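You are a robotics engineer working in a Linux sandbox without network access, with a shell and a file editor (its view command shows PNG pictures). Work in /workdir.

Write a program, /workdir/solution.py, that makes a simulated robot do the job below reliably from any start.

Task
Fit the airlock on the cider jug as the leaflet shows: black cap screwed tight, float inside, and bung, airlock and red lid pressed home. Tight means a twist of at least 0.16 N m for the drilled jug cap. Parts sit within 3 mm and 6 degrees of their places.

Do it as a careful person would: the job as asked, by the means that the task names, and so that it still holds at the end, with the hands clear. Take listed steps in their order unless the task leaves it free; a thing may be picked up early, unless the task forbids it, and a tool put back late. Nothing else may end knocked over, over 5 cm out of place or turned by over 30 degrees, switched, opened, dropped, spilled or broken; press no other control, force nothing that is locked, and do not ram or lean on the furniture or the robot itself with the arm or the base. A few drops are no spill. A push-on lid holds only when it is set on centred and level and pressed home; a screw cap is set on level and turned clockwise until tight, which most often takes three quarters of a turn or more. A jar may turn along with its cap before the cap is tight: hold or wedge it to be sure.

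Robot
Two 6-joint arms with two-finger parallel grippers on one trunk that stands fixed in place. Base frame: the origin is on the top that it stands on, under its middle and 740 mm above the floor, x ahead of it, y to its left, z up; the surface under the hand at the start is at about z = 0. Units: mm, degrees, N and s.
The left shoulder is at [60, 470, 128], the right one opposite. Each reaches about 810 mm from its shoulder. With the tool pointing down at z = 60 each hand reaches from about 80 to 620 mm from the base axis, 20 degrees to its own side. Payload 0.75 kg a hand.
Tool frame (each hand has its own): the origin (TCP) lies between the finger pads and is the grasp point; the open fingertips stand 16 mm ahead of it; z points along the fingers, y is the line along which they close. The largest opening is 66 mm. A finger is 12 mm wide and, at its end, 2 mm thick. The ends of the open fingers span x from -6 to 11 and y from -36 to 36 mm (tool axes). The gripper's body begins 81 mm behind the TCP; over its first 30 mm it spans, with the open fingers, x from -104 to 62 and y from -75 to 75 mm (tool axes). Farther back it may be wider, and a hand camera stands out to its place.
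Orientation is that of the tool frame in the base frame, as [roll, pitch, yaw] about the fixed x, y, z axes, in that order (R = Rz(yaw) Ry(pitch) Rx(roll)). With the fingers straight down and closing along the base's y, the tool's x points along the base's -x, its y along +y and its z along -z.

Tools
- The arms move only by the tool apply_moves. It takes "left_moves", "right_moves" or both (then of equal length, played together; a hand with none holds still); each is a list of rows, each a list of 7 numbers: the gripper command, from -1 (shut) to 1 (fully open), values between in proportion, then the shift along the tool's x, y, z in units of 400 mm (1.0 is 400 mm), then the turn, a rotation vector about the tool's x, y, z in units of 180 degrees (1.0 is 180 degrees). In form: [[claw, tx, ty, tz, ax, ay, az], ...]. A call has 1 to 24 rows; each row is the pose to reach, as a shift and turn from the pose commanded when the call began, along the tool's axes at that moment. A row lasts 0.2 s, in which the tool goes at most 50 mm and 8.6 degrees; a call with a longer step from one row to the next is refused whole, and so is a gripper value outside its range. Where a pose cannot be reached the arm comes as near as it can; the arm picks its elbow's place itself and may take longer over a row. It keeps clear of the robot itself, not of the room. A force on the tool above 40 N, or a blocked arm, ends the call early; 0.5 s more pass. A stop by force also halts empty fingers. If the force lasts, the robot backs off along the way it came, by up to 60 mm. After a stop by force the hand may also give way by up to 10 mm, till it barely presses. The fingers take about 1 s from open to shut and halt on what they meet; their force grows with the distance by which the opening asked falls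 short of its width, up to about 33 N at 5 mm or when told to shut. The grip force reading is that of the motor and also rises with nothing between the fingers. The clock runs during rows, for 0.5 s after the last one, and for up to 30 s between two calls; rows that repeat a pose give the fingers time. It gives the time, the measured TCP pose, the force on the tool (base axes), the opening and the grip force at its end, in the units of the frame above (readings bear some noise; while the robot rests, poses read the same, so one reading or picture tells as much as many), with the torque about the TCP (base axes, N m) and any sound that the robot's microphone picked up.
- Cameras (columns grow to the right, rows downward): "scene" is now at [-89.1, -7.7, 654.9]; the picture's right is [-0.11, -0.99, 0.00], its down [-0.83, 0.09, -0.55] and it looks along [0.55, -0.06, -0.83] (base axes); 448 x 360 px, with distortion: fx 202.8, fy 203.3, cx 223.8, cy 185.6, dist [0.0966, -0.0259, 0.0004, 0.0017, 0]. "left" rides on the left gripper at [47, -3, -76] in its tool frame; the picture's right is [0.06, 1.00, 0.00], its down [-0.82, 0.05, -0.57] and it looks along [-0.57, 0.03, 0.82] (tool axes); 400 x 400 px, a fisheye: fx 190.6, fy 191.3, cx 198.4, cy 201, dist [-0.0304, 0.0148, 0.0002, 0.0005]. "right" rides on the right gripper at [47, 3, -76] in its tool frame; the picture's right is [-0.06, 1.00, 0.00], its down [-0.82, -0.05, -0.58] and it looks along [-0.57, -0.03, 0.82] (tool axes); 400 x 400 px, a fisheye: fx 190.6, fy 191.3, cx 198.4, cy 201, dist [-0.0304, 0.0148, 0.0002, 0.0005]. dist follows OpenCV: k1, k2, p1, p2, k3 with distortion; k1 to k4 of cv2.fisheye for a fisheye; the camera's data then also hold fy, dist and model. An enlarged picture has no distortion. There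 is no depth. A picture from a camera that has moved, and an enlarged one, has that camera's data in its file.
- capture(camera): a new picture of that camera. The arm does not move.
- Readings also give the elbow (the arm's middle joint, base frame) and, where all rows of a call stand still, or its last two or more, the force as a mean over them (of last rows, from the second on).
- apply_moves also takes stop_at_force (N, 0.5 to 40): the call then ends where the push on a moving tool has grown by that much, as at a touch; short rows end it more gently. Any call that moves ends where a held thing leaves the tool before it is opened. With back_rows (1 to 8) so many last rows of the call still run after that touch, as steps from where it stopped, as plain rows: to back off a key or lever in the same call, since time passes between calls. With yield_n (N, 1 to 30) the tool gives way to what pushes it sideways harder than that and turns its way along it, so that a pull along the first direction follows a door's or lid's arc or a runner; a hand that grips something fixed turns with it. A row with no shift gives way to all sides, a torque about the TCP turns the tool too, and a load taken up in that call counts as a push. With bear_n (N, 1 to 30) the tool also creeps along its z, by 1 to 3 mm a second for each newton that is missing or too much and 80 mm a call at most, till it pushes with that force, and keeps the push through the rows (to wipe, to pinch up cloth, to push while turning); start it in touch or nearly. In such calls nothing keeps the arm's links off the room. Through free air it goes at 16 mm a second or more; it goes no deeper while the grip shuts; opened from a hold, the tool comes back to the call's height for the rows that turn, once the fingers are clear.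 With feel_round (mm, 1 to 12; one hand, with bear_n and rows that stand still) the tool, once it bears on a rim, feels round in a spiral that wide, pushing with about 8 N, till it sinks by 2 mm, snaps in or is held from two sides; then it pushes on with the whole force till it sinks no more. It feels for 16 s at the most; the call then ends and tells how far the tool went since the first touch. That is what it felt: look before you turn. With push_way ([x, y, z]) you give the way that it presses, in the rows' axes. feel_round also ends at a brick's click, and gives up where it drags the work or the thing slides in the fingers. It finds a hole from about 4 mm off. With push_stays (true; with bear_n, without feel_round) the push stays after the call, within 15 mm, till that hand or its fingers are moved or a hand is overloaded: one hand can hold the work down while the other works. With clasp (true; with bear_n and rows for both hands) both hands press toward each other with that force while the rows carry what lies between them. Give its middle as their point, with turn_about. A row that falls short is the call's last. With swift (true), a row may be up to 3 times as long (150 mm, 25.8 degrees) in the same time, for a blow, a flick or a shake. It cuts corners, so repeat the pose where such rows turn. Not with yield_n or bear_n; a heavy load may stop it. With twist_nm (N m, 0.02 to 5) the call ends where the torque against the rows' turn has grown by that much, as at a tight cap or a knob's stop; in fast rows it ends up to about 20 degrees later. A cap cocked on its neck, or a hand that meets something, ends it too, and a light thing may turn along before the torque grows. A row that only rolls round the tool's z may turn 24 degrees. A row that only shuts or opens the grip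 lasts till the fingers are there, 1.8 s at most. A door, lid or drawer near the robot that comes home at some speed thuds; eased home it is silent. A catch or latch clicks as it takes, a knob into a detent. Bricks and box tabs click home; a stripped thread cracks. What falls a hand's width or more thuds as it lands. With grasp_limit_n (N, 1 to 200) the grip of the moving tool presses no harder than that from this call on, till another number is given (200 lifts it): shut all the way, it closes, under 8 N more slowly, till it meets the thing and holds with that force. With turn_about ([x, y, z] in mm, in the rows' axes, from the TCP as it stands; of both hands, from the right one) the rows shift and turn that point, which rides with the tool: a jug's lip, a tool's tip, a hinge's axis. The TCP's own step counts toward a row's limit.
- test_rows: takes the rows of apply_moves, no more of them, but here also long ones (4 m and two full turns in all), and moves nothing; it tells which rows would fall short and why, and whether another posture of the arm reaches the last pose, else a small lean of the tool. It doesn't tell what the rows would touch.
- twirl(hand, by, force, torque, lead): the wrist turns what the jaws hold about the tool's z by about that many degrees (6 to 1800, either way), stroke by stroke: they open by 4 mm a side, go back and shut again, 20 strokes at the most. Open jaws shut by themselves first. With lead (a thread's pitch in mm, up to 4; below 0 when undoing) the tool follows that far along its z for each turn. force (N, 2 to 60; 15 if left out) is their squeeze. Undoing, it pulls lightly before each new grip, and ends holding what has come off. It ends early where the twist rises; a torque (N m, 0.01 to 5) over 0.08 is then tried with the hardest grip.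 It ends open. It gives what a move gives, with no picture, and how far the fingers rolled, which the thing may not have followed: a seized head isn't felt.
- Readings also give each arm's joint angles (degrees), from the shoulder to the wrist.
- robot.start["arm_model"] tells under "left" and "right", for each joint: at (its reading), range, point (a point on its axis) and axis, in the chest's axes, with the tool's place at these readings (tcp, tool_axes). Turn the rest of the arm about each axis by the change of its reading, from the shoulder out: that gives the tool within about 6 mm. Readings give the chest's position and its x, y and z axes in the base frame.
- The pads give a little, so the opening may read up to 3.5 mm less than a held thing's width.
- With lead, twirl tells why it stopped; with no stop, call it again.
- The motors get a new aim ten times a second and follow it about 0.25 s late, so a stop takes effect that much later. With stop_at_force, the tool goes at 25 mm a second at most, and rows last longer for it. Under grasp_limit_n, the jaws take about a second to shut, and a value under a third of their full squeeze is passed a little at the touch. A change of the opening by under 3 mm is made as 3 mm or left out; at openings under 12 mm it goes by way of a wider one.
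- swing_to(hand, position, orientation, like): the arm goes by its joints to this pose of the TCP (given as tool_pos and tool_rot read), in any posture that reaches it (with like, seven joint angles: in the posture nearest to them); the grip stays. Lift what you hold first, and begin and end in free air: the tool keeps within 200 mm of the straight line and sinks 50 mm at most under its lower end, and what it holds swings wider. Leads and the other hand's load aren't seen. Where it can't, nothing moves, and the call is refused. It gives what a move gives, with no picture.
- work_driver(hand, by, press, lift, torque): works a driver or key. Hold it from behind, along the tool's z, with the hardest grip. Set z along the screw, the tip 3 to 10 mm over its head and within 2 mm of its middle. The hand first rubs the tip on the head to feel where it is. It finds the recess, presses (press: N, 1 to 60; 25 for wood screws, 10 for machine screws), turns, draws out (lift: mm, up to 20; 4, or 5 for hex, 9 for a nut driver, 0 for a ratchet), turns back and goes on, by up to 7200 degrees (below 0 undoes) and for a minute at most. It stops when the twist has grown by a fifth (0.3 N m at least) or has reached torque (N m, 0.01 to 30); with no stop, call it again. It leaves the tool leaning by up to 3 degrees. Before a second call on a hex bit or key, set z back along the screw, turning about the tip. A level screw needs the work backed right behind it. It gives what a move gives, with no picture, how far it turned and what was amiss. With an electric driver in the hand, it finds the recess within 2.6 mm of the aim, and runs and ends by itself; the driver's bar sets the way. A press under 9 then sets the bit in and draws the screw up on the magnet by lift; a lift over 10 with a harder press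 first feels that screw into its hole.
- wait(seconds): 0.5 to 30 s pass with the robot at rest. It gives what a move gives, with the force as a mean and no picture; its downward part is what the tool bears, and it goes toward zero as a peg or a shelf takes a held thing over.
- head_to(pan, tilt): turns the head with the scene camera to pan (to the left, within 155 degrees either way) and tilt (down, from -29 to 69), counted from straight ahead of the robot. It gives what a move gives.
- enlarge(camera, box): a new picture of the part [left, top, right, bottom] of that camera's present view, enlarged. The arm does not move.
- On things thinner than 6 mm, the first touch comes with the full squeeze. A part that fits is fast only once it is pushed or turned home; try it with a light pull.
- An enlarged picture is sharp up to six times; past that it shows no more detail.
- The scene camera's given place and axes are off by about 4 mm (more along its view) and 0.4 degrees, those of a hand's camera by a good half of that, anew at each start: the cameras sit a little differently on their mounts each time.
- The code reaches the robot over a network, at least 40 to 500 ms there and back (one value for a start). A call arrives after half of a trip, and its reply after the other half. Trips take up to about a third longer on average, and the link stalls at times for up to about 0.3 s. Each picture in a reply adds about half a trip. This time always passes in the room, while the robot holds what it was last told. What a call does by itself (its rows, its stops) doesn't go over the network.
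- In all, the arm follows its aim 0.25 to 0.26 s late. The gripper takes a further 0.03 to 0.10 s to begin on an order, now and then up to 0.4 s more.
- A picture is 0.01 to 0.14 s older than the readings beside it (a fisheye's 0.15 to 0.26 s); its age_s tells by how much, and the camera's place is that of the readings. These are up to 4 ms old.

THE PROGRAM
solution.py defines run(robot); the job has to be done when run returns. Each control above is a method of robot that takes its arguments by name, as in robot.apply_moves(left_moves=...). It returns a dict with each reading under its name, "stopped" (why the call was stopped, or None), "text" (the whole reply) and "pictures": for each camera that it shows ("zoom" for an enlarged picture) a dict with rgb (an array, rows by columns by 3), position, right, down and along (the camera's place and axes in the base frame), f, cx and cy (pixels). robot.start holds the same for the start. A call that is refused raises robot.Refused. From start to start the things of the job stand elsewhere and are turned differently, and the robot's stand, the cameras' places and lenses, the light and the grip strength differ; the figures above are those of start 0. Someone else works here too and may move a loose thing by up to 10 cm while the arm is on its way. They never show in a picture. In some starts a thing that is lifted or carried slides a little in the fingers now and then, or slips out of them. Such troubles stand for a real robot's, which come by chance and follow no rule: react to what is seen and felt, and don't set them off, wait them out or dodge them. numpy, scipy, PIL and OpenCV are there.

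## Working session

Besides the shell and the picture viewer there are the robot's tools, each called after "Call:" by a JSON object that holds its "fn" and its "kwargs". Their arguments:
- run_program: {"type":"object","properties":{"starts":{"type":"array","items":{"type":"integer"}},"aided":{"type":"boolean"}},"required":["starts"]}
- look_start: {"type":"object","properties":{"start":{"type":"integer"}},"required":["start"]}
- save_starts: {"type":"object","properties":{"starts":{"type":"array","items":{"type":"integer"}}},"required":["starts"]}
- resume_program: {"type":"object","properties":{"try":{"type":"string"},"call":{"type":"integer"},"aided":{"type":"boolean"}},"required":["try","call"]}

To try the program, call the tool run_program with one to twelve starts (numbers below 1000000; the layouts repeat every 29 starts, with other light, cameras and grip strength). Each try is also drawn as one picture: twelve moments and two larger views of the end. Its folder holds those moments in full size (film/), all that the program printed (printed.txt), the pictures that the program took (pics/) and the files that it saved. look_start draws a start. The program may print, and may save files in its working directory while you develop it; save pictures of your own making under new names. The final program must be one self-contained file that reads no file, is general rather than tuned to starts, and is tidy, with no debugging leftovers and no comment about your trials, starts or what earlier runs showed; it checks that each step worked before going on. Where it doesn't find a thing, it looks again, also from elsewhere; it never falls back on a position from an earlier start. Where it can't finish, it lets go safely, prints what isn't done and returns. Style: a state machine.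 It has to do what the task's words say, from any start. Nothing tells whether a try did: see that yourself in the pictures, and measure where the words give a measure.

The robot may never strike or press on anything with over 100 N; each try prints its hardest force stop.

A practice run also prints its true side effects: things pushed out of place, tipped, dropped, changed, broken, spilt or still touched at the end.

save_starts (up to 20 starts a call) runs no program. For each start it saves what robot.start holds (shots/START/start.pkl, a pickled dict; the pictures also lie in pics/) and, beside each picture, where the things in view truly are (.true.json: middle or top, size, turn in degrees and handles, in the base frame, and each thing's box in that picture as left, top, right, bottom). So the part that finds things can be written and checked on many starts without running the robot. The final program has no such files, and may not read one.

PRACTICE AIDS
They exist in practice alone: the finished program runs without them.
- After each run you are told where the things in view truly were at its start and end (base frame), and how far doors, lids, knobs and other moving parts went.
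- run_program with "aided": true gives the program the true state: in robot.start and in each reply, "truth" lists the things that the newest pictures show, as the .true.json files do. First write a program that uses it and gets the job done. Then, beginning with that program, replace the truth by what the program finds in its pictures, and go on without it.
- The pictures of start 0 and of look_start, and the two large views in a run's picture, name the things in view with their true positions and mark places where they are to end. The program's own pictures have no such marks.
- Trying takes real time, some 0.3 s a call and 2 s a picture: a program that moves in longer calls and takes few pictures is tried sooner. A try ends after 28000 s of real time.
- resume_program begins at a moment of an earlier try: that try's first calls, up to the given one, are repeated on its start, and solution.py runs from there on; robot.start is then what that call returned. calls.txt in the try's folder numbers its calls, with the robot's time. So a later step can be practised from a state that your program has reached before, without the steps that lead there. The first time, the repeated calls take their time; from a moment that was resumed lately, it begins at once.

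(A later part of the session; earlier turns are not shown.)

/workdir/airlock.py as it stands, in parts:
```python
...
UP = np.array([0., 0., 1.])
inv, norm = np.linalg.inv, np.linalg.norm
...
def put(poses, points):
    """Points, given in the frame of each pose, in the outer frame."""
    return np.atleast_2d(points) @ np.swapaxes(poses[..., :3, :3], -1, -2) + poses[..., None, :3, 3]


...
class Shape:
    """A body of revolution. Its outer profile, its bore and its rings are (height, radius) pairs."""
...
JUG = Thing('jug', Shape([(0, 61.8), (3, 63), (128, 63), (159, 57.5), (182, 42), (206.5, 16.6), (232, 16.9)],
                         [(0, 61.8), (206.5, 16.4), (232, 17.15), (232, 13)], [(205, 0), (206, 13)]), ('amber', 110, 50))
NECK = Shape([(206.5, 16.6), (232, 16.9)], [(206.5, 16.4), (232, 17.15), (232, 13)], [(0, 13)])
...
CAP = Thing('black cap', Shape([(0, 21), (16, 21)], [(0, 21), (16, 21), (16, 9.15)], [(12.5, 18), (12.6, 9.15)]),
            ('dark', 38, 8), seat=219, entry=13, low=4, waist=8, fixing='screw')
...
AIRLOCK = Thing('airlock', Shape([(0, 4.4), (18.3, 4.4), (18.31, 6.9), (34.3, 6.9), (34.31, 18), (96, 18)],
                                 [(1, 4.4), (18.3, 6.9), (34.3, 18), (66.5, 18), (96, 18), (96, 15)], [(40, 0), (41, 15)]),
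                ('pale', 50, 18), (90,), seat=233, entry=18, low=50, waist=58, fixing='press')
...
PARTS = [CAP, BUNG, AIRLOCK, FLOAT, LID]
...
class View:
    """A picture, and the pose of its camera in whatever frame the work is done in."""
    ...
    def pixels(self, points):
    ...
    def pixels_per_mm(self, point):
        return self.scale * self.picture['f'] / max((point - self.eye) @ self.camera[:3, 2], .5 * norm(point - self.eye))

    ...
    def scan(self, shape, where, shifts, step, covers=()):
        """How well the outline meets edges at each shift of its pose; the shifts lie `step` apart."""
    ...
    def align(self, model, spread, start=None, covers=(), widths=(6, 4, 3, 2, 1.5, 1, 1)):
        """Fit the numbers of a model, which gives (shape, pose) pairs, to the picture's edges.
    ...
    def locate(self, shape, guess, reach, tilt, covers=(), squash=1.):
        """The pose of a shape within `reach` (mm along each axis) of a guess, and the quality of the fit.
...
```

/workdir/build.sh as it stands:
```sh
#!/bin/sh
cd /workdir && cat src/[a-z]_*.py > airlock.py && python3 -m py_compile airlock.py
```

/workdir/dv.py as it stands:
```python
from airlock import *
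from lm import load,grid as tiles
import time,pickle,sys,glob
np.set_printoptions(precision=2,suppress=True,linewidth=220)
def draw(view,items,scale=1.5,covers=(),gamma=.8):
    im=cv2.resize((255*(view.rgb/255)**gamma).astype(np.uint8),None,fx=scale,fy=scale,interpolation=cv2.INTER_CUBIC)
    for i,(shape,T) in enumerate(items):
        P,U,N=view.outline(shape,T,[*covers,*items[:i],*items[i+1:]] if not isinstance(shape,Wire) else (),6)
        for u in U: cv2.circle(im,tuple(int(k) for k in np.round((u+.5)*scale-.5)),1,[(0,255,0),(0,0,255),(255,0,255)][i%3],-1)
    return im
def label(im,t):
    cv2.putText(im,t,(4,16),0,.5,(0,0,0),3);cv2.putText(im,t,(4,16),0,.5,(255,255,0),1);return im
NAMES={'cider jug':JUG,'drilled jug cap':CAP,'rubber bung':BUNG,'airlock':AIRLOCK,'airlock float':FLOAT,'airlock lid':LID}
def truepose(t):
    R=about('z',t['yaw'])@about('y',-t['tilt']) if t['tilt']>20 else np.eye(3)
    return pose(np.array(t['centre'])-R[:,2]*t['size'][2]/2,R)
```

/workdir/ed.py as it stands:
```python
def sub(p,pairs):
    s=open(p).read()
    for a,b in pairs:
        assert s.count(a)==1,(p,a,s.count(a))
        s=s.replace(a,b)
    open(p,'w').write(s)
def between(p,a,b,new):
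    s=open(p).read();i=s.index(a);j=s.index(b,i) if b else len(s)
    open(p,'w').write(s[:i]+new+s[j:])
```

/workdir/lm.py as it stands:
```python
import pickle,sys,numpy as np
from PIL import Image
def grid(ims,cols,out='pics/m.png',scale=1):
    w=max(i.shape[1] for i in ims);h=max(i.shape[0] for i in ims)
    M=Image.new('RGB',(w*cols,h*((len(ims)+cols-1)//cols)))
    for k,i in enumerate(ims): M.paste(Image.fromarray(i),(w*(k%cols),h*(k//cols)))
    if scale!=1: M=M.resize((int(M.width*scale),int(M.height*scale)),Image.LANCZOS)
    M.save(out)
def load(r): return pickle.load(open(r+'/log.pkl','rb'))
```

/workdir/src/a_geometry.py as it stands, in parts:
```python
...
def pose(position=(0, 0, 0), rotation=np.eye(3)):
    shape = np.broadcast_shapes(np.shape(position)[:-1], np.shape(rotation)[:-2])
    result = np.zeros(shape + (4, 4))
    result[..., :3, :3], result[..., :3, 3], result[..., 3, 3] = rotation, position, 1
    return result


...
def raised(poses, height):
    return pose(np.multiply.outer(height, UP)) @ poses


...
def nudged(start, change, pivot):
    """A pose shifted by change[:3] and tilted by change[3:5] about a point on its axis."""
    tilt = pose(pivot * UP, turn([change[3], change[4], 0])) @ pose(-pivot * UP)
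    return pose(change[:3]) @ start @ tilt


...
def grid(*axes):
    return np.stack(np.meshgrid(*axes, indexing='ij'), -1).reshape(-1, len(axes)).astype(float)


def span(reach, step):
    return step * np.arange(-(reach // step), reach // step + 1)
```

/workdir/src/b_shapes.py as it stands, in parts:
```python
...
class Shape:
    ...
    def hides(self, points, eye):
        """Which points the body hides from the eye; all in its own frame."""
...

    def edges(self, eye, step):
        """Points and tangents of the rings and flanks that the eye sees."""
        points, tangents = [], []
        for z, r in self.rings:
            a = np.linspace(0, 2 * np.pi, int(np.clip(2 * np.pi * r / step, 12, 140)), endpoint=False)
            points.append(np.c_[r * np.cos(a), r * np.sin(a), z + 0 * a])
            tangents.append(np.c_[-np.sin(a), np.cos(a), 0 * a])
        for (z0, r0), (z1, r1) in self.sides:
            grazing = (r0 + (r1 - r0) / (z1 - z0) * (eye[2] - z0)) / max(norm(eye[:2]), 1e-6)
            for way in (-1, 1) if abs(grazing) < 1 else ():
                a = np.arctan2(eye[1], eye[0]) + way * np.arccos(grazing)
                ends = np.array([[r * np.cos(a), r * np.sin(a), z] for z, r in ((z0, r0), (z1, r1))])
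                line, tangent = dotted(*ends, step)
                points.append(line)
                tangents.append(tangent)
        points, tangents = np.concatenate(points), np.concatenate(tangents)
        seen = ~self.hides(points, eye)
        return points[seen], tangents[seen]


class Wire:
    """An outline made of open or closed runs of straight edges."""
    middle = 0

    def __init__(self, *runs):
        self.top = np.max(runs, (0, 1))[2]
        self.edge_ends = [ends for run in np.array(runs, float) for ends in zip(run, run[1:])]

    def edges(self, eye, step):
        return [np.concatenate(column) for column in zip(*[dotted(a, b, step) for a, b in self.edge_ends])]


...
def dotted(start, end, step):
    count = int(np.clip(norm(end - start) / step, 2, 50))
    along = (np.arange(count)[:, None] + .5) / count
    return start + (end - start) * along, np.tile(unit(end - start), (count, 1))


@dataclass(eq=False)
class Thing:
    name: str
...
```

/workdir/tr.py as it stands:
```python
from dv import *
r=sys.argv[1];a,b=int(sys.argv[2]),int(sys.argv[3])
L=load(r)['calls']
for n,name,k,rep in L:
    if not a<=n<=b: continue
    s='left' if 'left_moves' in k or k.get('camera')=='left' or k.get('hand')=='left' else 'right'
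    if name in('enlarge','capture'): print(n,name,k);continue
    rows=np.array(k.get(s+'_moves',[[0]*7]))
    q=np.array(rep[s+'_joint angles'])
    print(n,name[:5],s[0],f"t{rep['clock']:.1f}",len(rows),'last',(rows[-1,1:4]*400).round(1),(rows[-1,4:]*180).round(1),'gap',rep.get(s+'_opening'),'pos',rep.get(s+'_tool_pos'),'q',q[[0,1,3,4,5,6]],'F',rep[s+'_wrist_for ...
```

View /workdir/pics/m.png

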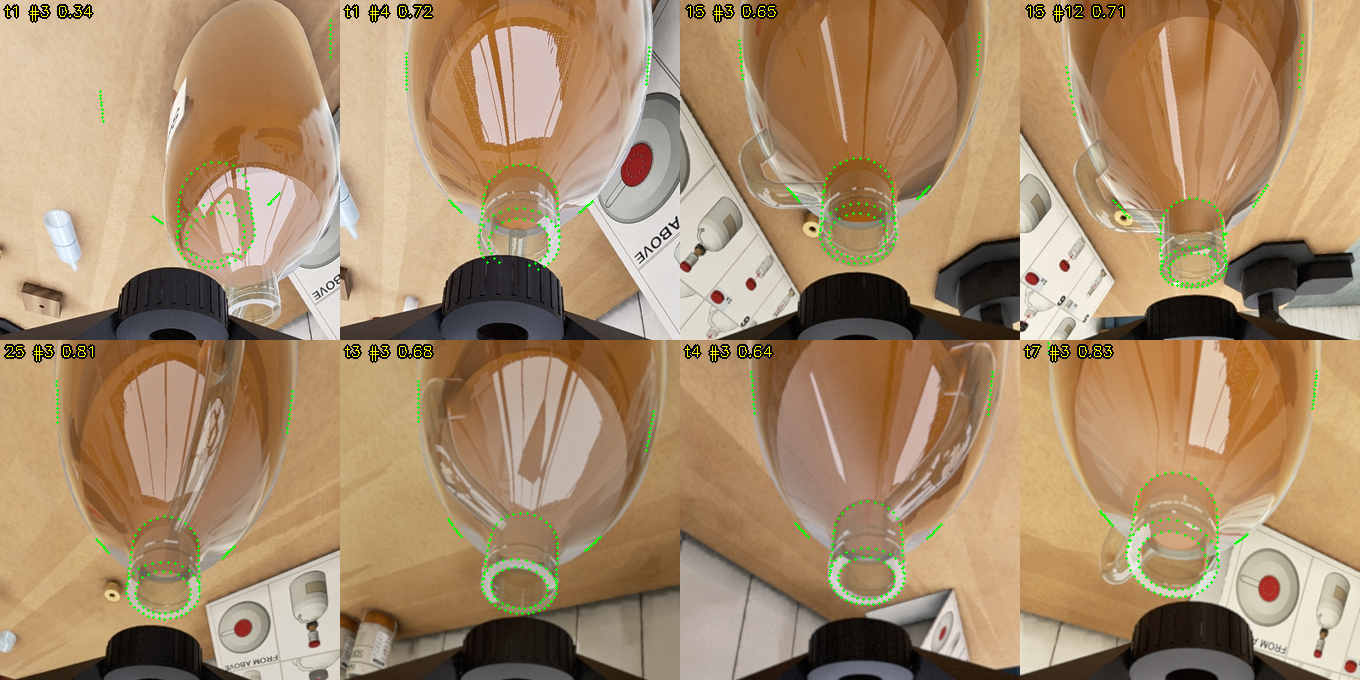

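```bash
cd /workdir && cat > /tmp/fl.py <<'E'
import sys; sys.path.insert(0,'/workdir')
from dv import *
ims=[]
for r,i in (('1',4),('15',12),('25',3),('3',3),('4',3),('7',3)):
    f=load('runs/018_start'+r)['fits'][i]
    v=View(f['pic'],f['camera']);cov=[(CAP.shape,b) for a,b in f['covers']]
    T,q=v.locate(JUG.shape,f['guess'],f['reach'],f['tilt'],cov)
    T,q2=v.locate(NECK,T,(3,3,3),1,cov)
    im=cv2.resize(v.rgb,None,fx=1.6,fy=1.6,interpolation=cv2.INTER_CUBIC)
    a=np.linspace(0,2*np.pi,90)
    for z,rr in ((128,63),(159,57.5),(182,42),(170,50),(195,28)):
        U=v.pixels(put(T,np.c_[rr*np.cos(a),rr*np.sin(a),z+0*a]))
        for u in U: cv2.circle(im,tuple(int(k) for k in np.round((u+.5)*1.6-.5)),1,(0,255,0) if z in(128,159,182) else (0,0,255),-1)
    ims.append(label(im,r))
tiles(ims[:4],2,'pics/m.png')
E
python3 /tmp/fl.py
```

```text
(no output)
```

View /workdir/pics/m.png

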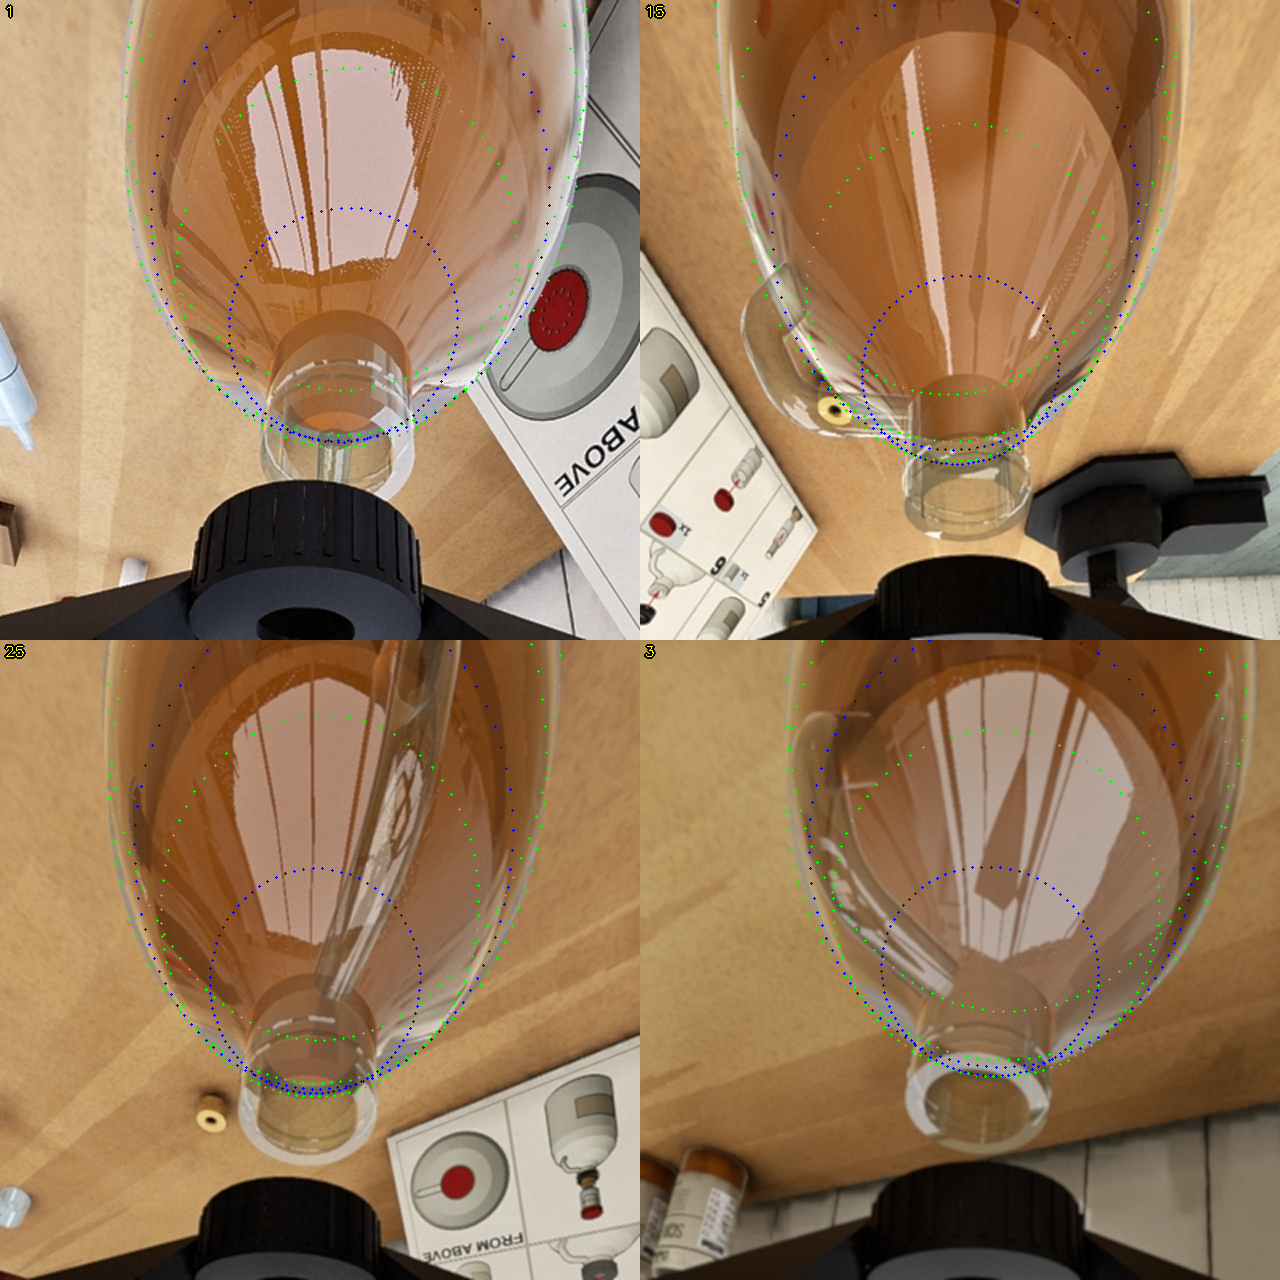

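```bash
cd /workdir && cp -r src src_v2 && cat > /tmp/e.py <<'E'
import sys; sys.path.insert(0,'/workdir')
from ed import *
between('src/b_shapes.py','    def edges(self, eye, step):\n        """Points and tangents of the rings','class Wire','''    def edges(self, eye, step):
        """Points and tangents of the rings and of the silhouette that the eye sees."""
        pieces = [arc(z, r, 0, 2 * np.pi, min(step, r / 2)) for z, r in self.rings]
        facing, below = np.arctan2(eye[1], eye[0]), (None, 0)
        for (z0, r0), (z1, r1) in self.sides:
            grazing = np.arccos(np.clip((r0 + (r1 - r0) / (z1 - z0) * (eye[2] - z0)) / max(norm(eye[:2]), 1e-6), -1, 1))
            for way in (-1, 1):
                a = facing + way * grazing
                if 0 < grazing < np.pi:
                    pieces.append(dotted(*np.array([[r * np.cos(a), r * np.sin(a), z] for z, r in ((z0, r0), (z1, r1))]), step))
                if below[0] == z0 and below[1] < grazing:
                    pieces.append(arc(z0, r0, facing + way * below[1], a, step))
            below = z1, grazing
        points, tangents = map(np.concatenate, zip(*pieces))
        seen = ~self.hides(points, eye)
        return points[seen], tangents[seen]


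''')
sub('src/b_shapes.py',[('''@dataclass(eq=False)
''','''def arc(z, r, start, end, step):
    a = np.linspace(start, end, int(min(abs(end - start) * r / step, 140)), endpoint=False)
    return np.c_[r * np.cos(a), r * np.sin(a), z + 0 * a], np.c_[-np.sin(a), np.cos(a), 0 * a]


@dataclass(eq=False)
''')])
E
python3 /tmp/e.py && ./build.sh && cat > /tmp/fl.py <<'E'
import sys; sys.path.insert(0,'/workdir')
from dv import *
ims=[]
def swell(shape,T,by=1.5):
    return T@pose(shape.middle*UP)@np.diag([1+by/shape.radius]*2+[1+by/shape.middle,1])@pose(-shape.middle*UP)
for r in sorted(glob.glob('runs/018*')):
    F=load(r)['fits']
    for i,f in enumerate(F):
        if f['name']=='neck':
            v=View(f['pic'],f['camera']);cov=[(CAP.shape,swell(CAP.shape,b)) for a,b in f['covers']]
            t=time.time();T,q=v.locate(JUG.shape,f['guess'],f['reach'],f['tilt'],cov);t=time.time()-t
            T2,q2=v.locate(NECK,T,(2,2,2),1,cov)
            top=lambda T:put(T,232*UP)[0]
            print(r[9:],i,f['reach'][0],'neck',f['q'].round(2),(top(f['T'])-top(f['guess'])).round(1),'jug',q.round(2),(top(T)-top(f['guess'])).round(1),np.degrees(T[:2,2]).round(1),'then',q2.round(2),(top(T2)-top(T)).round(1),round(t,1))
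            if f['reach'][0]>4:ims.append(label(draw(v,[(JUG.shape,T)],.82,cov),f"{r[-2:]} #{i} {q:.2f}"))
tiles(ims[-16:],4,'pics/m.png')
E
python3 /tmp/fl.py
```

```text
start1 3 22 neck 0.45 [ 8.8 17.3  4.8] jug 0.28 [ 21.6  -5.  -12.4] [ 0.1 -0.8] then 0.37 [ 0.1 -0.2 -0.1] 0.2
start1 4 22 neck 0.56 [ 6.7 -0.9 -2.5] jug 0.8 [4.9 2.5 2.7] [-1.   0.1] then 0.8 [ 0.1 -0.1 -0.2] 0.2
start1 6 6 neck 0.71 [-2.6  5.1  4.7] jug 0.72 [-2.5  4.   3.4] [-0.7  0.5] then 0.73 [-0.   0.4  0.4] 0.2
start1 8 4 neck 0.78 [ 0.6 -0.8 -0.2] jug 0.8 [ 0.7 -0.8 -0.3] [ 0.5 -0.4] then 0.77 [-0.  -0.1 -0. ] 0.2
start15 3 22 neck 0.61 [ -2.9   3.7 -11.7] jug 0.62 [ -3.    3.2 -11. ] [ 0.1 -2. ] then 0.63 [ 0.   0.1 -0.2] 0.2
start15 5 6 neck 0.57 [ 2.9 -3.   3. ] jug 0.56 [4.2 0.1 5. ] [-1. -1.] then 0.59 [-0.1 -0.2  0.3] 0.2
start15 7 4 neck 0.57 [0.8 2.7 2.1] jug 0.59 [ 3.1  6.1 -0.6] [-1.3 -0.2] then 0.5 [-1.3 -0.5  0.7] 0.2
start15 11 6 neck 0.48 [-1.3  3.5  1. ] jug 0.55 [3.  4.2 0.9] [0.  1.1] then 0.51 [-0.1  1.7 -1.2] 0.2
start15 12 22 neck 0.8 [-1.2 -0.1  6. ] jug 0.71 [-1.   3.6  2.4] [-0.6  0.5] then 0.74 [-0.2 -2.7  3. ] 0.2
start15 14 6 neck 0.8 [ 1.9 -3.7  0.8] jug 0.71 [ 1.9 -3.   0. ] [0.6 0.4] then 0.77 [-0.  -0.1  0.2] 0.2
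start15 16 4 neck 0.73 [-0.8 -2.9  2.6] jug 0.71 [-1.   1.4 -1.2] [0.5 0.9] then 0.78 [ 0.1 -3.5  3.1] 0.2
start15 18 6 neck 0.8 [ 1.5  1.7 -1.8] jug 0.75 [ 1.5  1.2 -1.8] [0.5 0.7] then 0.78 [0.  0.3 0. ] 0.2
start15 20 4 neck 0.69 [-0.9 -0.5  1.7] jug 0.68 [-0.7  1.7 -0.2] [0.5 1.6] then 0.75 [ 0.  -2.7  2.3] 0.2
start25 3 22 neck 0.58 [ 2.7 -1.4 -0.3] jug 0.82 [-3.3  3.   4.5] [-0.8  0.4] then 0.84 [-0.2  0.1  0.2] 0.2
start25 5 6 neck 0.74 [-5.5  4.   3.6] jug 0.75 [-5.5  3.8  3.3] [-0.6 -0.1] then 0.79 [-0.9  0.5  1.1] 0.2
start25 7 4 neck 0.75 [-0.5  0.3  1.2] jug 0.77 [ 0.2 -0.9  0.2] [ 0.6 -0.6] then 0.73 [-1.6  1.4  2.2] 0.2
start3 3 22 neck 0.77 [ 6.   0.3 -0.4] jug 0.6 [ 7.8 -0.8 -2.1] [-2.  -2.3] then 0.79 [-0.7  0.4  0.6] 0.2
start3 5 6 neck 0.61 [-3.6  2.1 -2. ] jug 0.67 [-3.2  2.  -2.8] [ 0.4 -3. ] then 0.65 [ 0.6 -0.3 -0.2] 0.2
start3 7 4 neck 0.67 [-1.   1.4  3.5] jug 0.74 [ 2.6 -0.6 -0.1] [ 1.  -2.3] then 0.65 [-2.1  0.5  2.2] 0.2
start4 3 22 neck 0.78 [-5.1  0.6 -2.9] jug 0.6 [-2.2  3.7 -8.7] [2.8 0. ] then 0.64 [-1.5 -1.8  4. ] 0.2
start4 5 6 neck 0.7 [ 0.3 -0.7  0. ] jug 0.69 [ 0.6 -0.3 -0.8] [ 2.4 -0.5] then 0.7 [-0.1 -0.1  0.3] 0.2
start4 7 4 neck 0.65 [ 0.2  0.3 -0. ] jug 0.57 [-0.2  0.5 -0.6] [1.8 0.3] then 0.68 [ 0.8 -0.1  0.3] 0.2
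start7 3 22 neck 0.82 [-4.9 -9.3  3. ] jug 0.82 [-4.9 -9.3  2.9] [-0.7 -1.1] then 0.81 [-0.1 -0.   0.1] 0.2
start7 5 6 neck 0.61 [ 0.1 -0.6  0.5] jug 0.67 [ 0.9  0.  -0.7] [ 0.1 -0.7] then 0.64 [ 0.2  0.1 -0.3] 0.2
start7 7 4 neck 0.79 [-1.2 -0.   1.9] jug 0.75 [ 1.   0.8 -0.9] [ 1.  -0.3] then 0.82 [ 0.5  0.2 -0.6] 0.2
```

View /workdir/pics/m.png

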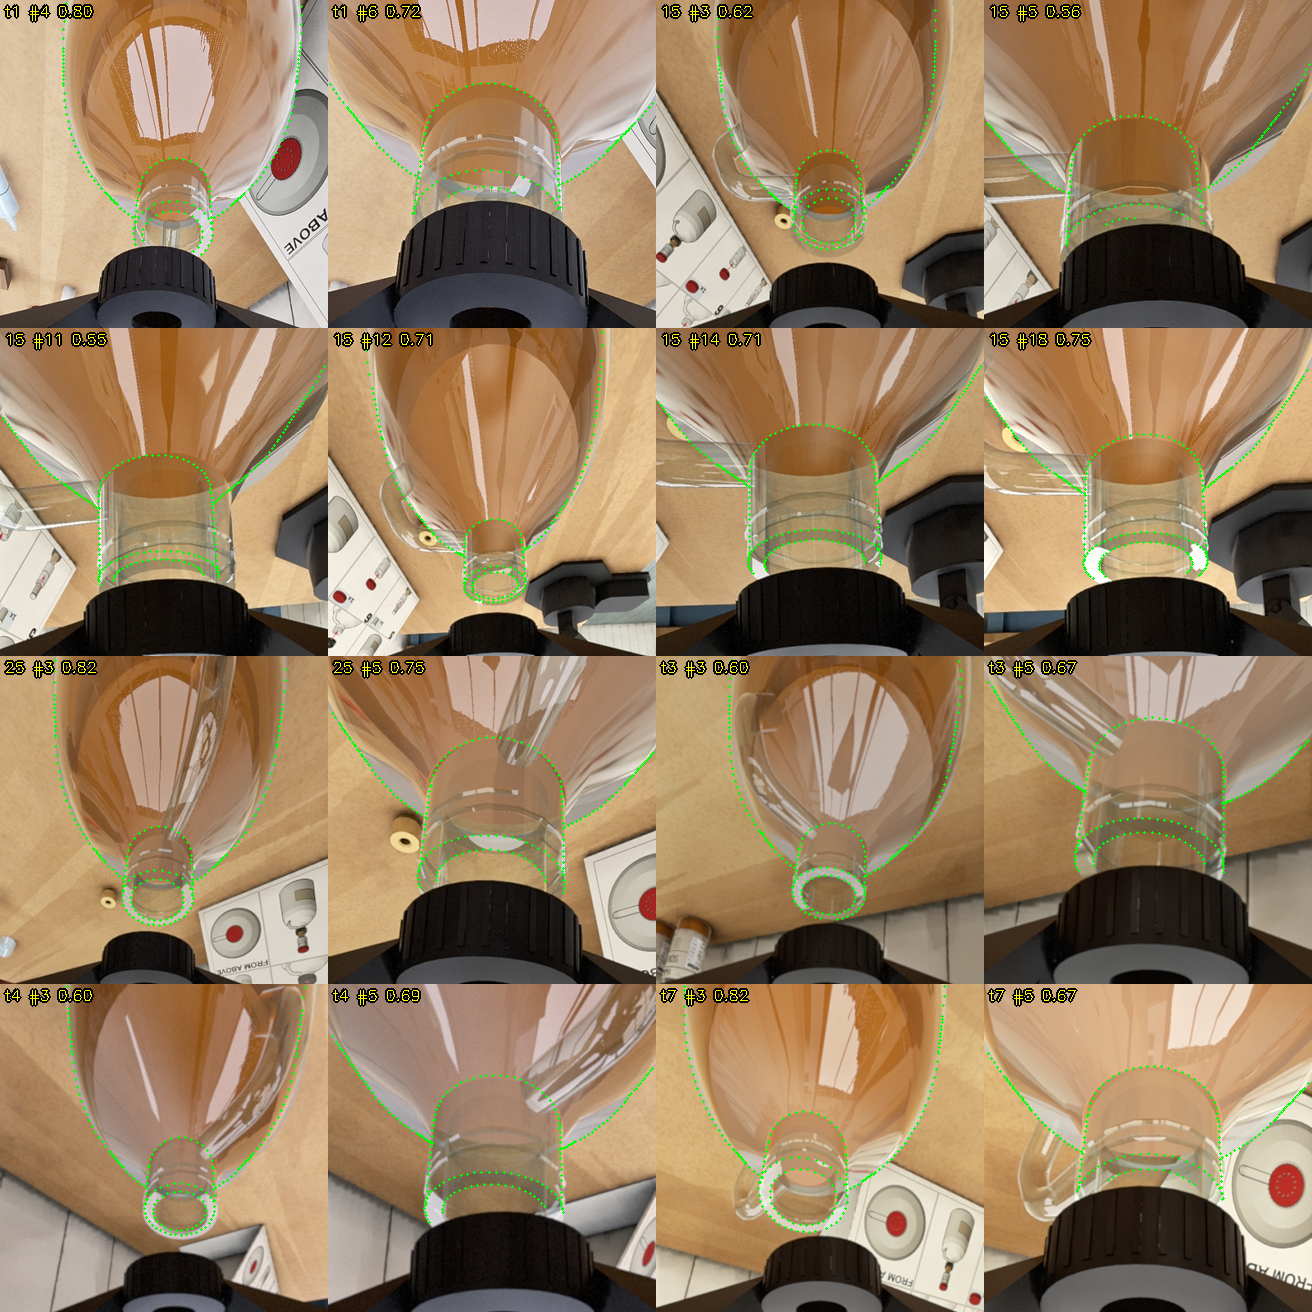

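```bash
cd /workdir && cat > /tmp/fl.py <<'E'
import sys; sys.path.insert(0,'/workdir')
from dv import *
ims=[]
def swell(shape,T,by=1.5):
    return T@pose(shape.middle*UP)@np.diag([1+by/shape.radius]*2+[1+by/shape.middle,1])@pose(-shape.middle*UP)
def loc(self, shape, guess, reach, tilt, covers=(),n=10,sep=2.5):
        def model(numbers):
            return [(shape, nudged(guess, numbers, 225))]
        step = max(1.5, np.prod(reach) ** (1 / 3) / 6)
        shifts = grid(*[span(r, step) for r in reach])
        scores = self.scan(shape, guess, shifts, step, covers)
        fits = []
        for _ in range(n):
            shift = shifts[scores.argmax()];sc=scores.max()
            scores = np.where(norm(shifts - shift, axis=1) < sep * step, -1, scores)
            numbers, (quality,) = self.align(model, [*reach, tilt, tilt], [*shift, 0, 0], covers)
            fits.append((numbers, quality,sc))
        return fits
for r in sorted(glob.glob('runs/018*')):
    F=load(r)['fits']
    for i,f in enumerate(F):
        if f['name']=='neck' and f['reach'][0]==22:
            v=View(f['pic'],f['camera']);cov=[(CAP.shape,swell(CAP.shape,b)) for a,b in f['covers']]
            print(r[9:],i)
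            for sh in (NECK,JUG.shape):
                print('   ',' | '.join(f'{k} {n[:3].round(0)} {q:.2f}' for k,(n,q,sc) in sorted(enumerate(loc(v,sh,f['guess'],f['reach'],f['tilt'],cov,12,1.5)),key=lambda x:-x[1][1])[:7]))
E
python3 /tmp/fl.py; grep -A1 "^> inspect    cap" runs/018*/log.txt | grep fit
```

```text
start1 3
    6 [ 22.  -6. -14.] 0.45 | 5 [ 9. 17.  2.] 0.44 | 0 [17. 10. -3.] 0.42 | 2 [19.  8. -6.] 0.41 | 4 [16. 10.  5.] 0.41 | 11 [10. 16.  9.] 0.40 | 9 [16.  1. -9.] 0.39
    8 [17.  9.  2.] 0.31 | 4 [ 17.  -0. -11.] 0.29 | 0 [ 22.  -5. -13.] 0.29 | 2 [19.  7. -7.] 0.28 | 3 [18.  8. -4.] 0.28 | 7 [19.  8.  2.] 0.25 | 5 [ 14.   3. -13.] 0.25
start1 4
    6 [5. 2. 3.] 0.80 | 9 [5. 2. 3.] 0.80 | 0 [5. 2. 2.] 0.80 | 1 [5. 2. 2.] 0.80 | 10 [ 8. -4. -0.] 0.58 | 2 [  8.  -4. -10.] 0.57 | 8 [ 5.  3. -4.] 0.56
    0 [5. 3. 3.] 0.80 | 11 [ 7. -0.  3.] 0.62 | 7 [ 7. -1. -8.] 0.58 | 4 [ 8. -2. -8.] 0.58 | 1 [ 5.  3. -5.] 0.57 | 8 [ 5.  4. -2.] 0.55 | 2 [10. -4. -3.] 0.54
start15 3
    8 [-4. -1. -1.] 0.70 | 0 [-4. -1. -1.] 0.70 | 6 [-4. -2. -1.] 0.68 | 1 [ -3.   4. -12.] 0.61 | 3 [-2.  8. -8.] 0.59 | 7 [ -3.  -0. -10.] 0.56 | 2 [  1.  12. -13.] 0.52
    1 [ -3.  10. -11.] 0.67 | 4 [-3.  7. -8.] 0.63 | 0 [ -3.   3. -11.] 0.63 | 3 [-2.  7. -8.] 0.61 | 2 [ -3.  11. -12.] 0.60 | 6 [-5.  3. -3.] 0.58 | 8 [-4. -2. -4.] 0.57
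start15 12
    8 [-1.  0.  6.] 0.79 | 1 [-1.  0.  6.] 0.79 | 3 [-1.  0.  6.] 0.79 | 6 [-1.  0.  6.] 0.79 | 0 [-1.  0.  6.] 0.78 | 4 [-2.  6.  0.] 0.68 | 2 [-2.  5.  1.] 0.66
    9 [-1. -0.  6.] 0.77 | 2 [-1. -0.  6.] 0.77 | 0 [-1.  4.  2.] 0.70 | 6 [-3. 15. -9.] 0.69 | 1 [-1.  8. -1.] 0.61 | 5 [-2.  7. -1.] 0.60 | 7 [-2.  9. -3.] 0.59
start25 3
    5 [-3.  3.  5.] 0.82 | 9 [-3.  3.  5.] 0.82 | 10 [-3.  3.  5.] 0.82 | 4 [ 3. -1. -0.] 0.59 | 2 [ 3. -1. -0.] 0.58 | 0 [ 21. -16. -18.] 0.53 | 8 [ 9. -4. -7.] 0.53
    4 [-3.  3.  5.] 0.82 | 0 [ 2. -2.  0.] 0.65 | 8 [ 14.  -5. -12.] 0.61 | 5 [ 15.  -9. -11.] 0.61 | 1 [ 15.  -9. -11.] 0.61 | 9 [-3.  4.  1.] 0.59 | 10 [-0.  1.  2.] 0.59
start3 3
    2 [ 6.  1. -0.] 0.77 | 1 [ 6.  1. -0.] 0.76 | 3 [ 6.  1. -0.] 0.76 | 11 [ 6.  1. -0.] 0.76 | 7 [ 6.  1. -0.] 0.76 | 0 [ 6.  1. -0.] 0.76 | 5 [17. -2. -8.] 0.45
    5 [ 8. -0. -2.] 0.70 | 11 [ 6.  1. -0.] 0.60 | 4 [ 20.  -3. -12.] 0.56 | 6 [17. -2. -9.] 0.56 | 0 [17. -2. -9.] 0.55 | 8 [ 9. -1. -3.] 0.55 | 2 [15.  0. -6.] 0.55
start4 3
    2 [-5.  1. -3.] 0.78 | 1 [-5.  1. -3.] 0.77 | 0 [-5.  1. -3.] 0.77 | 7 [-6.  1. -3.] 0.62 | 3 [-3.  3. -5.] 0.62 | 4 [-8. -3.  3.] 0.53 | 8 [  5.   9. -14.] 0.50
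    6 [-6.  1. -9.] 0.61 | 1 [-2.  4. -9.] 0.60 | 2 [-2.  4. -9.] 0.59 | 4 [-1.  8. -9.] 0.55 | 8 [  1.  13. -15.] 0.54 | 11 [  4.   9. -18.] 0.51 | 3 [  6.  11. -14.] 0.51
start7 3
    1 [-5. -9.  3.] 0.82 | 0 [-5. -9.  3.] 0.81 | 9 [ 0. -8. -5.] 0.55 | 4 [ 0. -8. -6.] 0.54 | 11 [ 23.  -1. -18.] 0.46 | 6 [ 4. -7. -5.] 0.42 | 2 [ 11.  -6. -11.] 0.41
    2 [-5. -9.  3.] 0.82 | 5 [-5. -9.  3.] 0.82 | 8 [-2. -9. -1.] 0.63 | 4 [-2. -8. -3.] 0.60 | 6 [-0. -7.  3.] 0.56 | 1 [ 3. -7. -3.] 0.54 | 0 [ 12.  -2. -13.] 0.51
runs/018_start1/log.txt-   fit#11 c133 black cap q=0.95 shift [0.9 1.9 0.2] tilt [-0.1  0.8 -0. ]
runs/018_start15/log.txt-   fit#28 c232 black cap q=0.92 shift [ 3.6 -5.8  1.9] tilt [ 0.2 -0.2 -0. ]
runs/018_start25/log.txt-   fit#10 c132 black cap q=0.87 shift [ 4.7  3.8 -0.2] tilt [-0.6  0.4 -0. ]
runs/018_start3/log.txt-   fit#18 c200 black cap q=0.85 shift [-6.6 -3.2 -2.3] tilt [ 0.  -1.4 -0. ]
runs/018_start4/log.txt-   fit#12 c142 black cap q=0.90 shift [-0.3  1.4 -0.6] tilt [ 0.6 -1.3 -0. ]
runs/018_start7/log.txt-   fit#12 c140 black cap q=0.89 shift [-0.5  1.   0.2] tilt [-0.5 -0.9 -0. ]
```

```bash
cd /workdir && cp src_v2/b_shapes.py src/ && ./build.sh && awk '/^> set_on    bung/,/^> plan      lock/' runs/018_start3/log.txt | cut -c1-170; python3 tr.py runs/018_start3 228 254 | cut -c1-190
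```

```text
> set_on    bung l c210 t262 gap 17.4 F [-8. 10. -6.] q [-52.  22.  56.  11.  65. -14.] off [-6.8  0.6 43. ]
   fit#23 c211 bung q=0.73 shift [-1.3  1.   0.4] tilt [ 0.4 -0.2 -0. ]
   fit#24 c216 black cap q=0.86 shift [-1.5  1.  -2.6] tilt [ 0.2 -1.7 -0. ]
   fit#25 c217 bung q=0.70 shift [-0.2  0.1  0.1] tilt [-0.  -0.1  0. ]
   fit#26 c220 black cap q=0.86 shift [ 1.  -1.2  3.4] tilt [-0.3 -0.9 -0. ]
> press     bung l c230 t278 gap 24.1 F [-9.5 12.  -3.7] q [-51.  22.  65.  11.  56. -14.] off [-0.7 -0.1  1.3]
> tamp      bung l c240 t290 gap 47.0 F [-8.6  9.5 -6. ] q [-51.  23.  58.  10.  63. -13.]
   fit#27 c242 bung q=0.82 shift [-2.2  0.4 -1.1] tilt [ 0.1 -0.9 -0. ]
   !! call 252 heard snap
> inspect   bung l c254 t304 gap 19.1 F [-7.3  7.7 -4. ] q [-48.  16.  72.  -1.  45.   2.]
   fit#28 c256 bung q=0.83 shift [ 2.2  1.7 -0.4] tilt [ 0.3 -1.7 -0. ]
   proud -0.3
> plan      lock l c256 t306 gap 47.0 F [-7.1 10.8 -6. ] q [-51.  22.  59.  11.  61. -13.]
228 apply l t276.4 2 last [ 3.6 -1.2 10.5] [-0.1  1.2  0.4] gap 24.1 pos [453.1, 32.1, 247.0] q [ 51.1  22.1  64.1 -10.8  56.7  14.2] F [-8.7, 9.5, -3.9]
229 apply l t277.4 2 last [ 0.9  2.4 -6. ] [-0.2 -0.7  0.3] gap 24.1 pos [453.5, 32.8, 247.1] q [ 51.1  21.6  65.1 -11.2  55.6  14.1] F [9.5, -11.0, 5.3]
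230 apply l t278.4 2 last [ 0.4 -1.7  8.9] [ 0.2  0.5 -0.7] gap 24.1 pos [453.3, 32.1, 247.2] q [ 51.2  21.8  64.7 -11.   55.9  14.3] F [-9.5, 12.0, -3.7]
231 apply l t279.4 2 last [15.6  0.5 11.3] [-0.5  3.2  0.2] gap 24.1 pos [453.1, 32.6, 247.2] q [ 51.1  21.9  64.5 -11.   56.3  14.4] F [-1.5, 3.5, 6.3]
232 apply l t280.4 2 last [12.2  1.  12.3] [-0.4  2.5  0.1] gap 24.1 pos [453.3, 32.6, 247.0] q [ 51.1  22.   64.3 -10.9  56.6  14.5] F [-0.3, -2.0, 15.5]
233 apply l t281.3 2 last [11.6 -0.7 12.3] [-0.3  2.4  0.2] gap 24.1 pos [453.3, 32.8, 247.0] q [ 51.1  22.   64.3 -10.9  56.7  14.5] F [-0.9, 2.1, 17.8]
234 apply l t282.3 2 last [11.5  0.3 12.4] [-0.4  2.4  0.1] gap 24.1 pos [453.3, 32.9, 247.0] q [ 51.1  22.   64.3 -10.8  56.7  14.4] F [-3.1, 2.4, 25.3]
235 apply l t283.2 2 last [10.1 -0.8 10.4] [-0.2  2.2  0.2] gap 24.1 pos [453.4, 33.0, 247.0] q [ 51.1  22.   64.3 -10.8  56.7  14.4] F [1.6, -2.5, 33.2]
236 apply l t284.2 2 last [-0.4 -0.6 -0.3] [ 0.1 -0.1  0. ] gap 24.1 pos [453.4, 33.0, 247.0] q [ 51.1  22.   64.2 -10.8  56.7  14.4] F [-1.4, 3.5, 31.2]
237 apply l t285.1 2 last [2.4 1.4 2.5] [-0.2  0.6 -0. ] gap 24.1 pos [453.4, 33.0, 247.0] q [ 51.1  22.   64.3 -10.9  56.7  14.4] F [3.8, -4.2, 38.3]
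238 apply l t287.3 8 last [-52.9   0.6 -75.5] [  1.7 -12.8  -0.7] gap 24.1 pos [453.0, 32.6, 247.2] q [ 51.1  22.1  64.1 -10.8  56.9  14.3] F [-2.1, 5.1, -5.3]
239 apply l t288.9 1 last [0. 0. 0.] [-0.  0.  0.] gap 47.0 pos [451.6, 31.3, 247.5] q [ 51.2  22.1  64.1 -10.5  56.8  14.3] F [-0.4, -0.7, 0.9]
240 apply l t290.1 3 last [-17.   -1.3 -17.7] [ 0.4  0.5 -0.1] gap 47.0 pos [452.0, 31.5, 274.3] q [ 51.2  23.   57.4 -10.1  62.7  13.4] F [-8.6, 9.5, -6.0]
241 apply l t291.6 3 last [-12.    2.7 -17.9] [  7.6 -10.4   7.1] gap 19.1 pos [452.7, 29.2, 287.8] q [48.1 16.8 68.5  0.7 47.1 -1.9] F [8.3, -10.8, 4.1]
242 enlarge {'camera': 'left', 'box': [148, 45, 269, 166]}
243 apply l t292.9 3 last [20.6  0.6 12.4] [-0.1 -0.3  0.2] gap 19.1 pos [449.7, 32.9, 264.6] q [48.  15.5 74.9  1.1 41.8 -2.5] F [7.1, -9.5, 3.8]
244 apply l t293.9 2 last [-1.5  1.6  0.1] [-0.3 -0.4 -0.4] gap 19.1 pos [452.1, 33.5, 266.2] q [47.9 15.5 75.   0.9 41.2 -2.5] F [6.7, -8.1, 1.7]
245 apply l t294.8 2 last [ 2.3 -1.6  0.3] [ 0.3  0.7 -0.2] gap 19.1 pos [451.9, 34.6, 264.9] q [47.8 15.4 75.1  0.7 41.4 -2.2] F [8.0, -8.7, 1.9]
246 apply l t295.8 2 last [ 0.9 -6.6  8. ] [0.6 0.4 0.5] gap 19.1 pos [450.3, 33.2, 264.6] q [47.9 15.6 74.9  1.5 41.8 -2.3] F [-6.4, 8.0, -3.8]
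247 apply l t296.8 2 last [9.2 0.4 5.7] [-0.3  0.7  0.6] gap 19.1 pos [451.1, 33.2, 261.5] q [48.  15.7 75.3  0.8 41.2 -2.3] F [1.9, -1.2, 3.0]
248 apply l t297.7 2 last [-6.4 -0.  -9.4] [ 0.1 -1.7 -0. ] gap 19.1 pos [450.8, 32.9, 261.2] q [48.  15.5 75.9  0.9 40.4 -2.4] F [7.9, -9.0, 4.1]
249 apply l t298.7 2 last [ 9.5  4.9 12.2] [-0.2  1.4 -0.3] gap 19.1 pos [451.2, 31.6, 261.1] q [48.  15.5 76.2  1.2 39.6 -2.9] F [-1.0, -0.6, 5.2]
250 apply l t299.6 2 last [-6.6  1.8 -3.7] [-0.4 -0.4 -0.5] gap 19.1 pos [451.9, 31.8, 261.4] q [48.  15.7 75.5  0.8 40.4 -2.6] F [-7.8, 7.5, -2.5]
251 apply l t300.6 2 last [17.1 -1.  10.2] [ 0.2  3.1 -0. ] gap 19.1 pos [451.3, 32.5, 261.1] q [48.  15.7 75.5  0.9 40.8 -2.6] F [0.7, -2.4, 9.9]
252 apply l t301.6 2 last [14.7 -1.1 11.1] [0.2 2.6 0. ] gap 19.1 pos [451.5, 33.5, 260.0] q [48.  15.7 75.5  0.7 41.1 -2.3] F [-0.5, 1.0, 15.9]
253 apply l t302.9 4 last [-31.4  -0.8 -29.4] [-0.2 -5.7  0.4] gap 19.1 pos [450.8, 33.3, 260.3] q [48.  15.8 75.3  0.9 41.5 -2.4] F [-1.9, 1.8, -2.7]
254 apply l t304.1 3 last [-14.2   0.6  -9.6] [-0.   0.5 -0.2] gap 19.1 pos [450.8, 33.6, 278.7] q [48.  15.8 71.6  0.8 45.2 -2.3] F [-7.3, 7.7, -4.0]
```

```bash
cd /workdir && sleep 5; cat > /tmp/fl.py <<'E'
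import sys; sys.path.insert(0,'/workdir')
from dv import *
SH={t.name:t.shape for t in [JUG,*PARTS]}
CROWN=Shape([(35,12),(36,12)],[(36,12)])
for r in sorted(glob.glob('runs/018*')):
    F=load(r)['fits'];seen=0
    for i,f in enumerate(F):
        cov=[(SH[a],b) for a,b in f['covers']]
        v=View(f['pic'],f['camera'])
        if f['name']=='airlock' and (f['covers'] or f['reach'][0]==10): T=f['T'];kind='IN ' if f['covers'] and f['covers'][0][0]=='red lid' else 'out';q=f['q']
        elif f['name']=='float' and f['reach'][0]==10 and seen<3: T,q=v.locate(AIRLOCK.shape,raised(f['guess'],-50),(10,10,7),f['tilt']);kind='IN*';seen+=1
        else: continue
        if f['reach'][0]<10: continue
        e=put(inv(T),v.eye)[0]
        n,(q2,)=v.align(lambda n:[(CROWN,T@pose(n+[0,0,50]))],[1.5,1.5,1],covers=cov,widths=(3,2,1.5,1,1))
        print(r[9:],i,kind,f'el {np.degrees(np.arctan2(e[2]-96,norm(e[:2]))):.0f} ppm {v.pixels_per_mm(put(T,96*UP)[0]):.1f} q {q:.2f} crown {q2:.2f}',n.round(1))
E
python3 /tmp/fl.py
```

```text
start1 33 out el 21 ppm 1.0 q 0.77 crown 0.19 [-0.1 -0.1 -0.1]
start1 37 out el 39 ppm 0.9 q 0.82 crown 0.11 [ 0.   0.1 -0. ]
start1 42 IN* el 24 ppm 2.7 q 0.76 crown 0.61 [-0.8 -1.  -0.2]
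start1 43 IN* el 29 ppm 1.6 q 0.79 crown 0.73 [-0.7 -0.7 -0.1]
start1 44 IN* el 27 ppm 2.9 q 0.83 crown 0.63 [-0.7 -1.  -0.2]
start15 51 out el 12 ppm 1.0 q 0.75 crown 0.32 [ 0.1 -0.   0.1]
start15 55 out el 36 ppm 0.9 q 0.85 crown 0.10 [ 0. -0. -0.]
start15 60 IN* el 26 ppm 1.5 q 0.82 crown 0.84 [-0.  -0.2 -0.2]
start15 64 IN  el 34 ppm 1.1 q 0.78 crown 0.73 [ 0.1 -0.3 -0.1]
start25 32 out el -12 ppm 1.2 q 0.82 crown 0.08 [-0.  0. -0.]
start25 36 out el 49 ppm 0.8 q 0.88 crown 0.46 [-0. -0.  0.]
start25 41 IN* el 41 ppm 3.9 q 0.91 crown 0.65 [-0.7  1.4 -0.8]
start25 49 IN  el 42 ppm 0.9 q 0.82 crown 0.78 [-0.3  0.3 -0.2]
start3 42 out el 9 ppm 1.0 q 0.81 crown 0.06 [0.  0.  0.1]
start3 46 out el 38 ppm 0.9 q 0.86 crown 0.12 [-0.   0.1 -0. ]
start3 51 IN* el 30 ppm 3.1 q 0.85 crown 0.68 [-0.5  2.  -1.3]
start3 55 IN  el 28 ppm 0.9 q 0.84 crown 0.78 [-0.5 -0.1 -0.3]
start4 43 out el 13 ppm 1.1 q 0.80 crown 0.29 [-0.   0.  -0.1]
start4 47 out el 48 ppm 0.8 q 0.81 crown 0.45 [0.1 0.1 0.1]
start4 52 IN* el 41 ppm 4.0 q 0.90 crown 0.61 [-2.4 -0.8 -1.2]
start4 56 IN  el 43 ppm 1.2 q 0.83 crown 0.26 [-0.4 -0.6 -0.3]
start7 40 out el 15 ppm 1.0 q 0.77 crown 0.17 [-0.  0. -0.]
start7 44 out el 53 ppm 1.2 q 0.91 crown 0.35 [-0.1 -0.  -0. ]
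start7 49 IN* el 48 ppm 4.4 q 0.92 crown 0.63 [-0.3 -1.1  0.1]
start7 53 IN  el 39 ppm 0.9 q 0.77 crown 0.74 [-0.1  0.1 -0.1]
```

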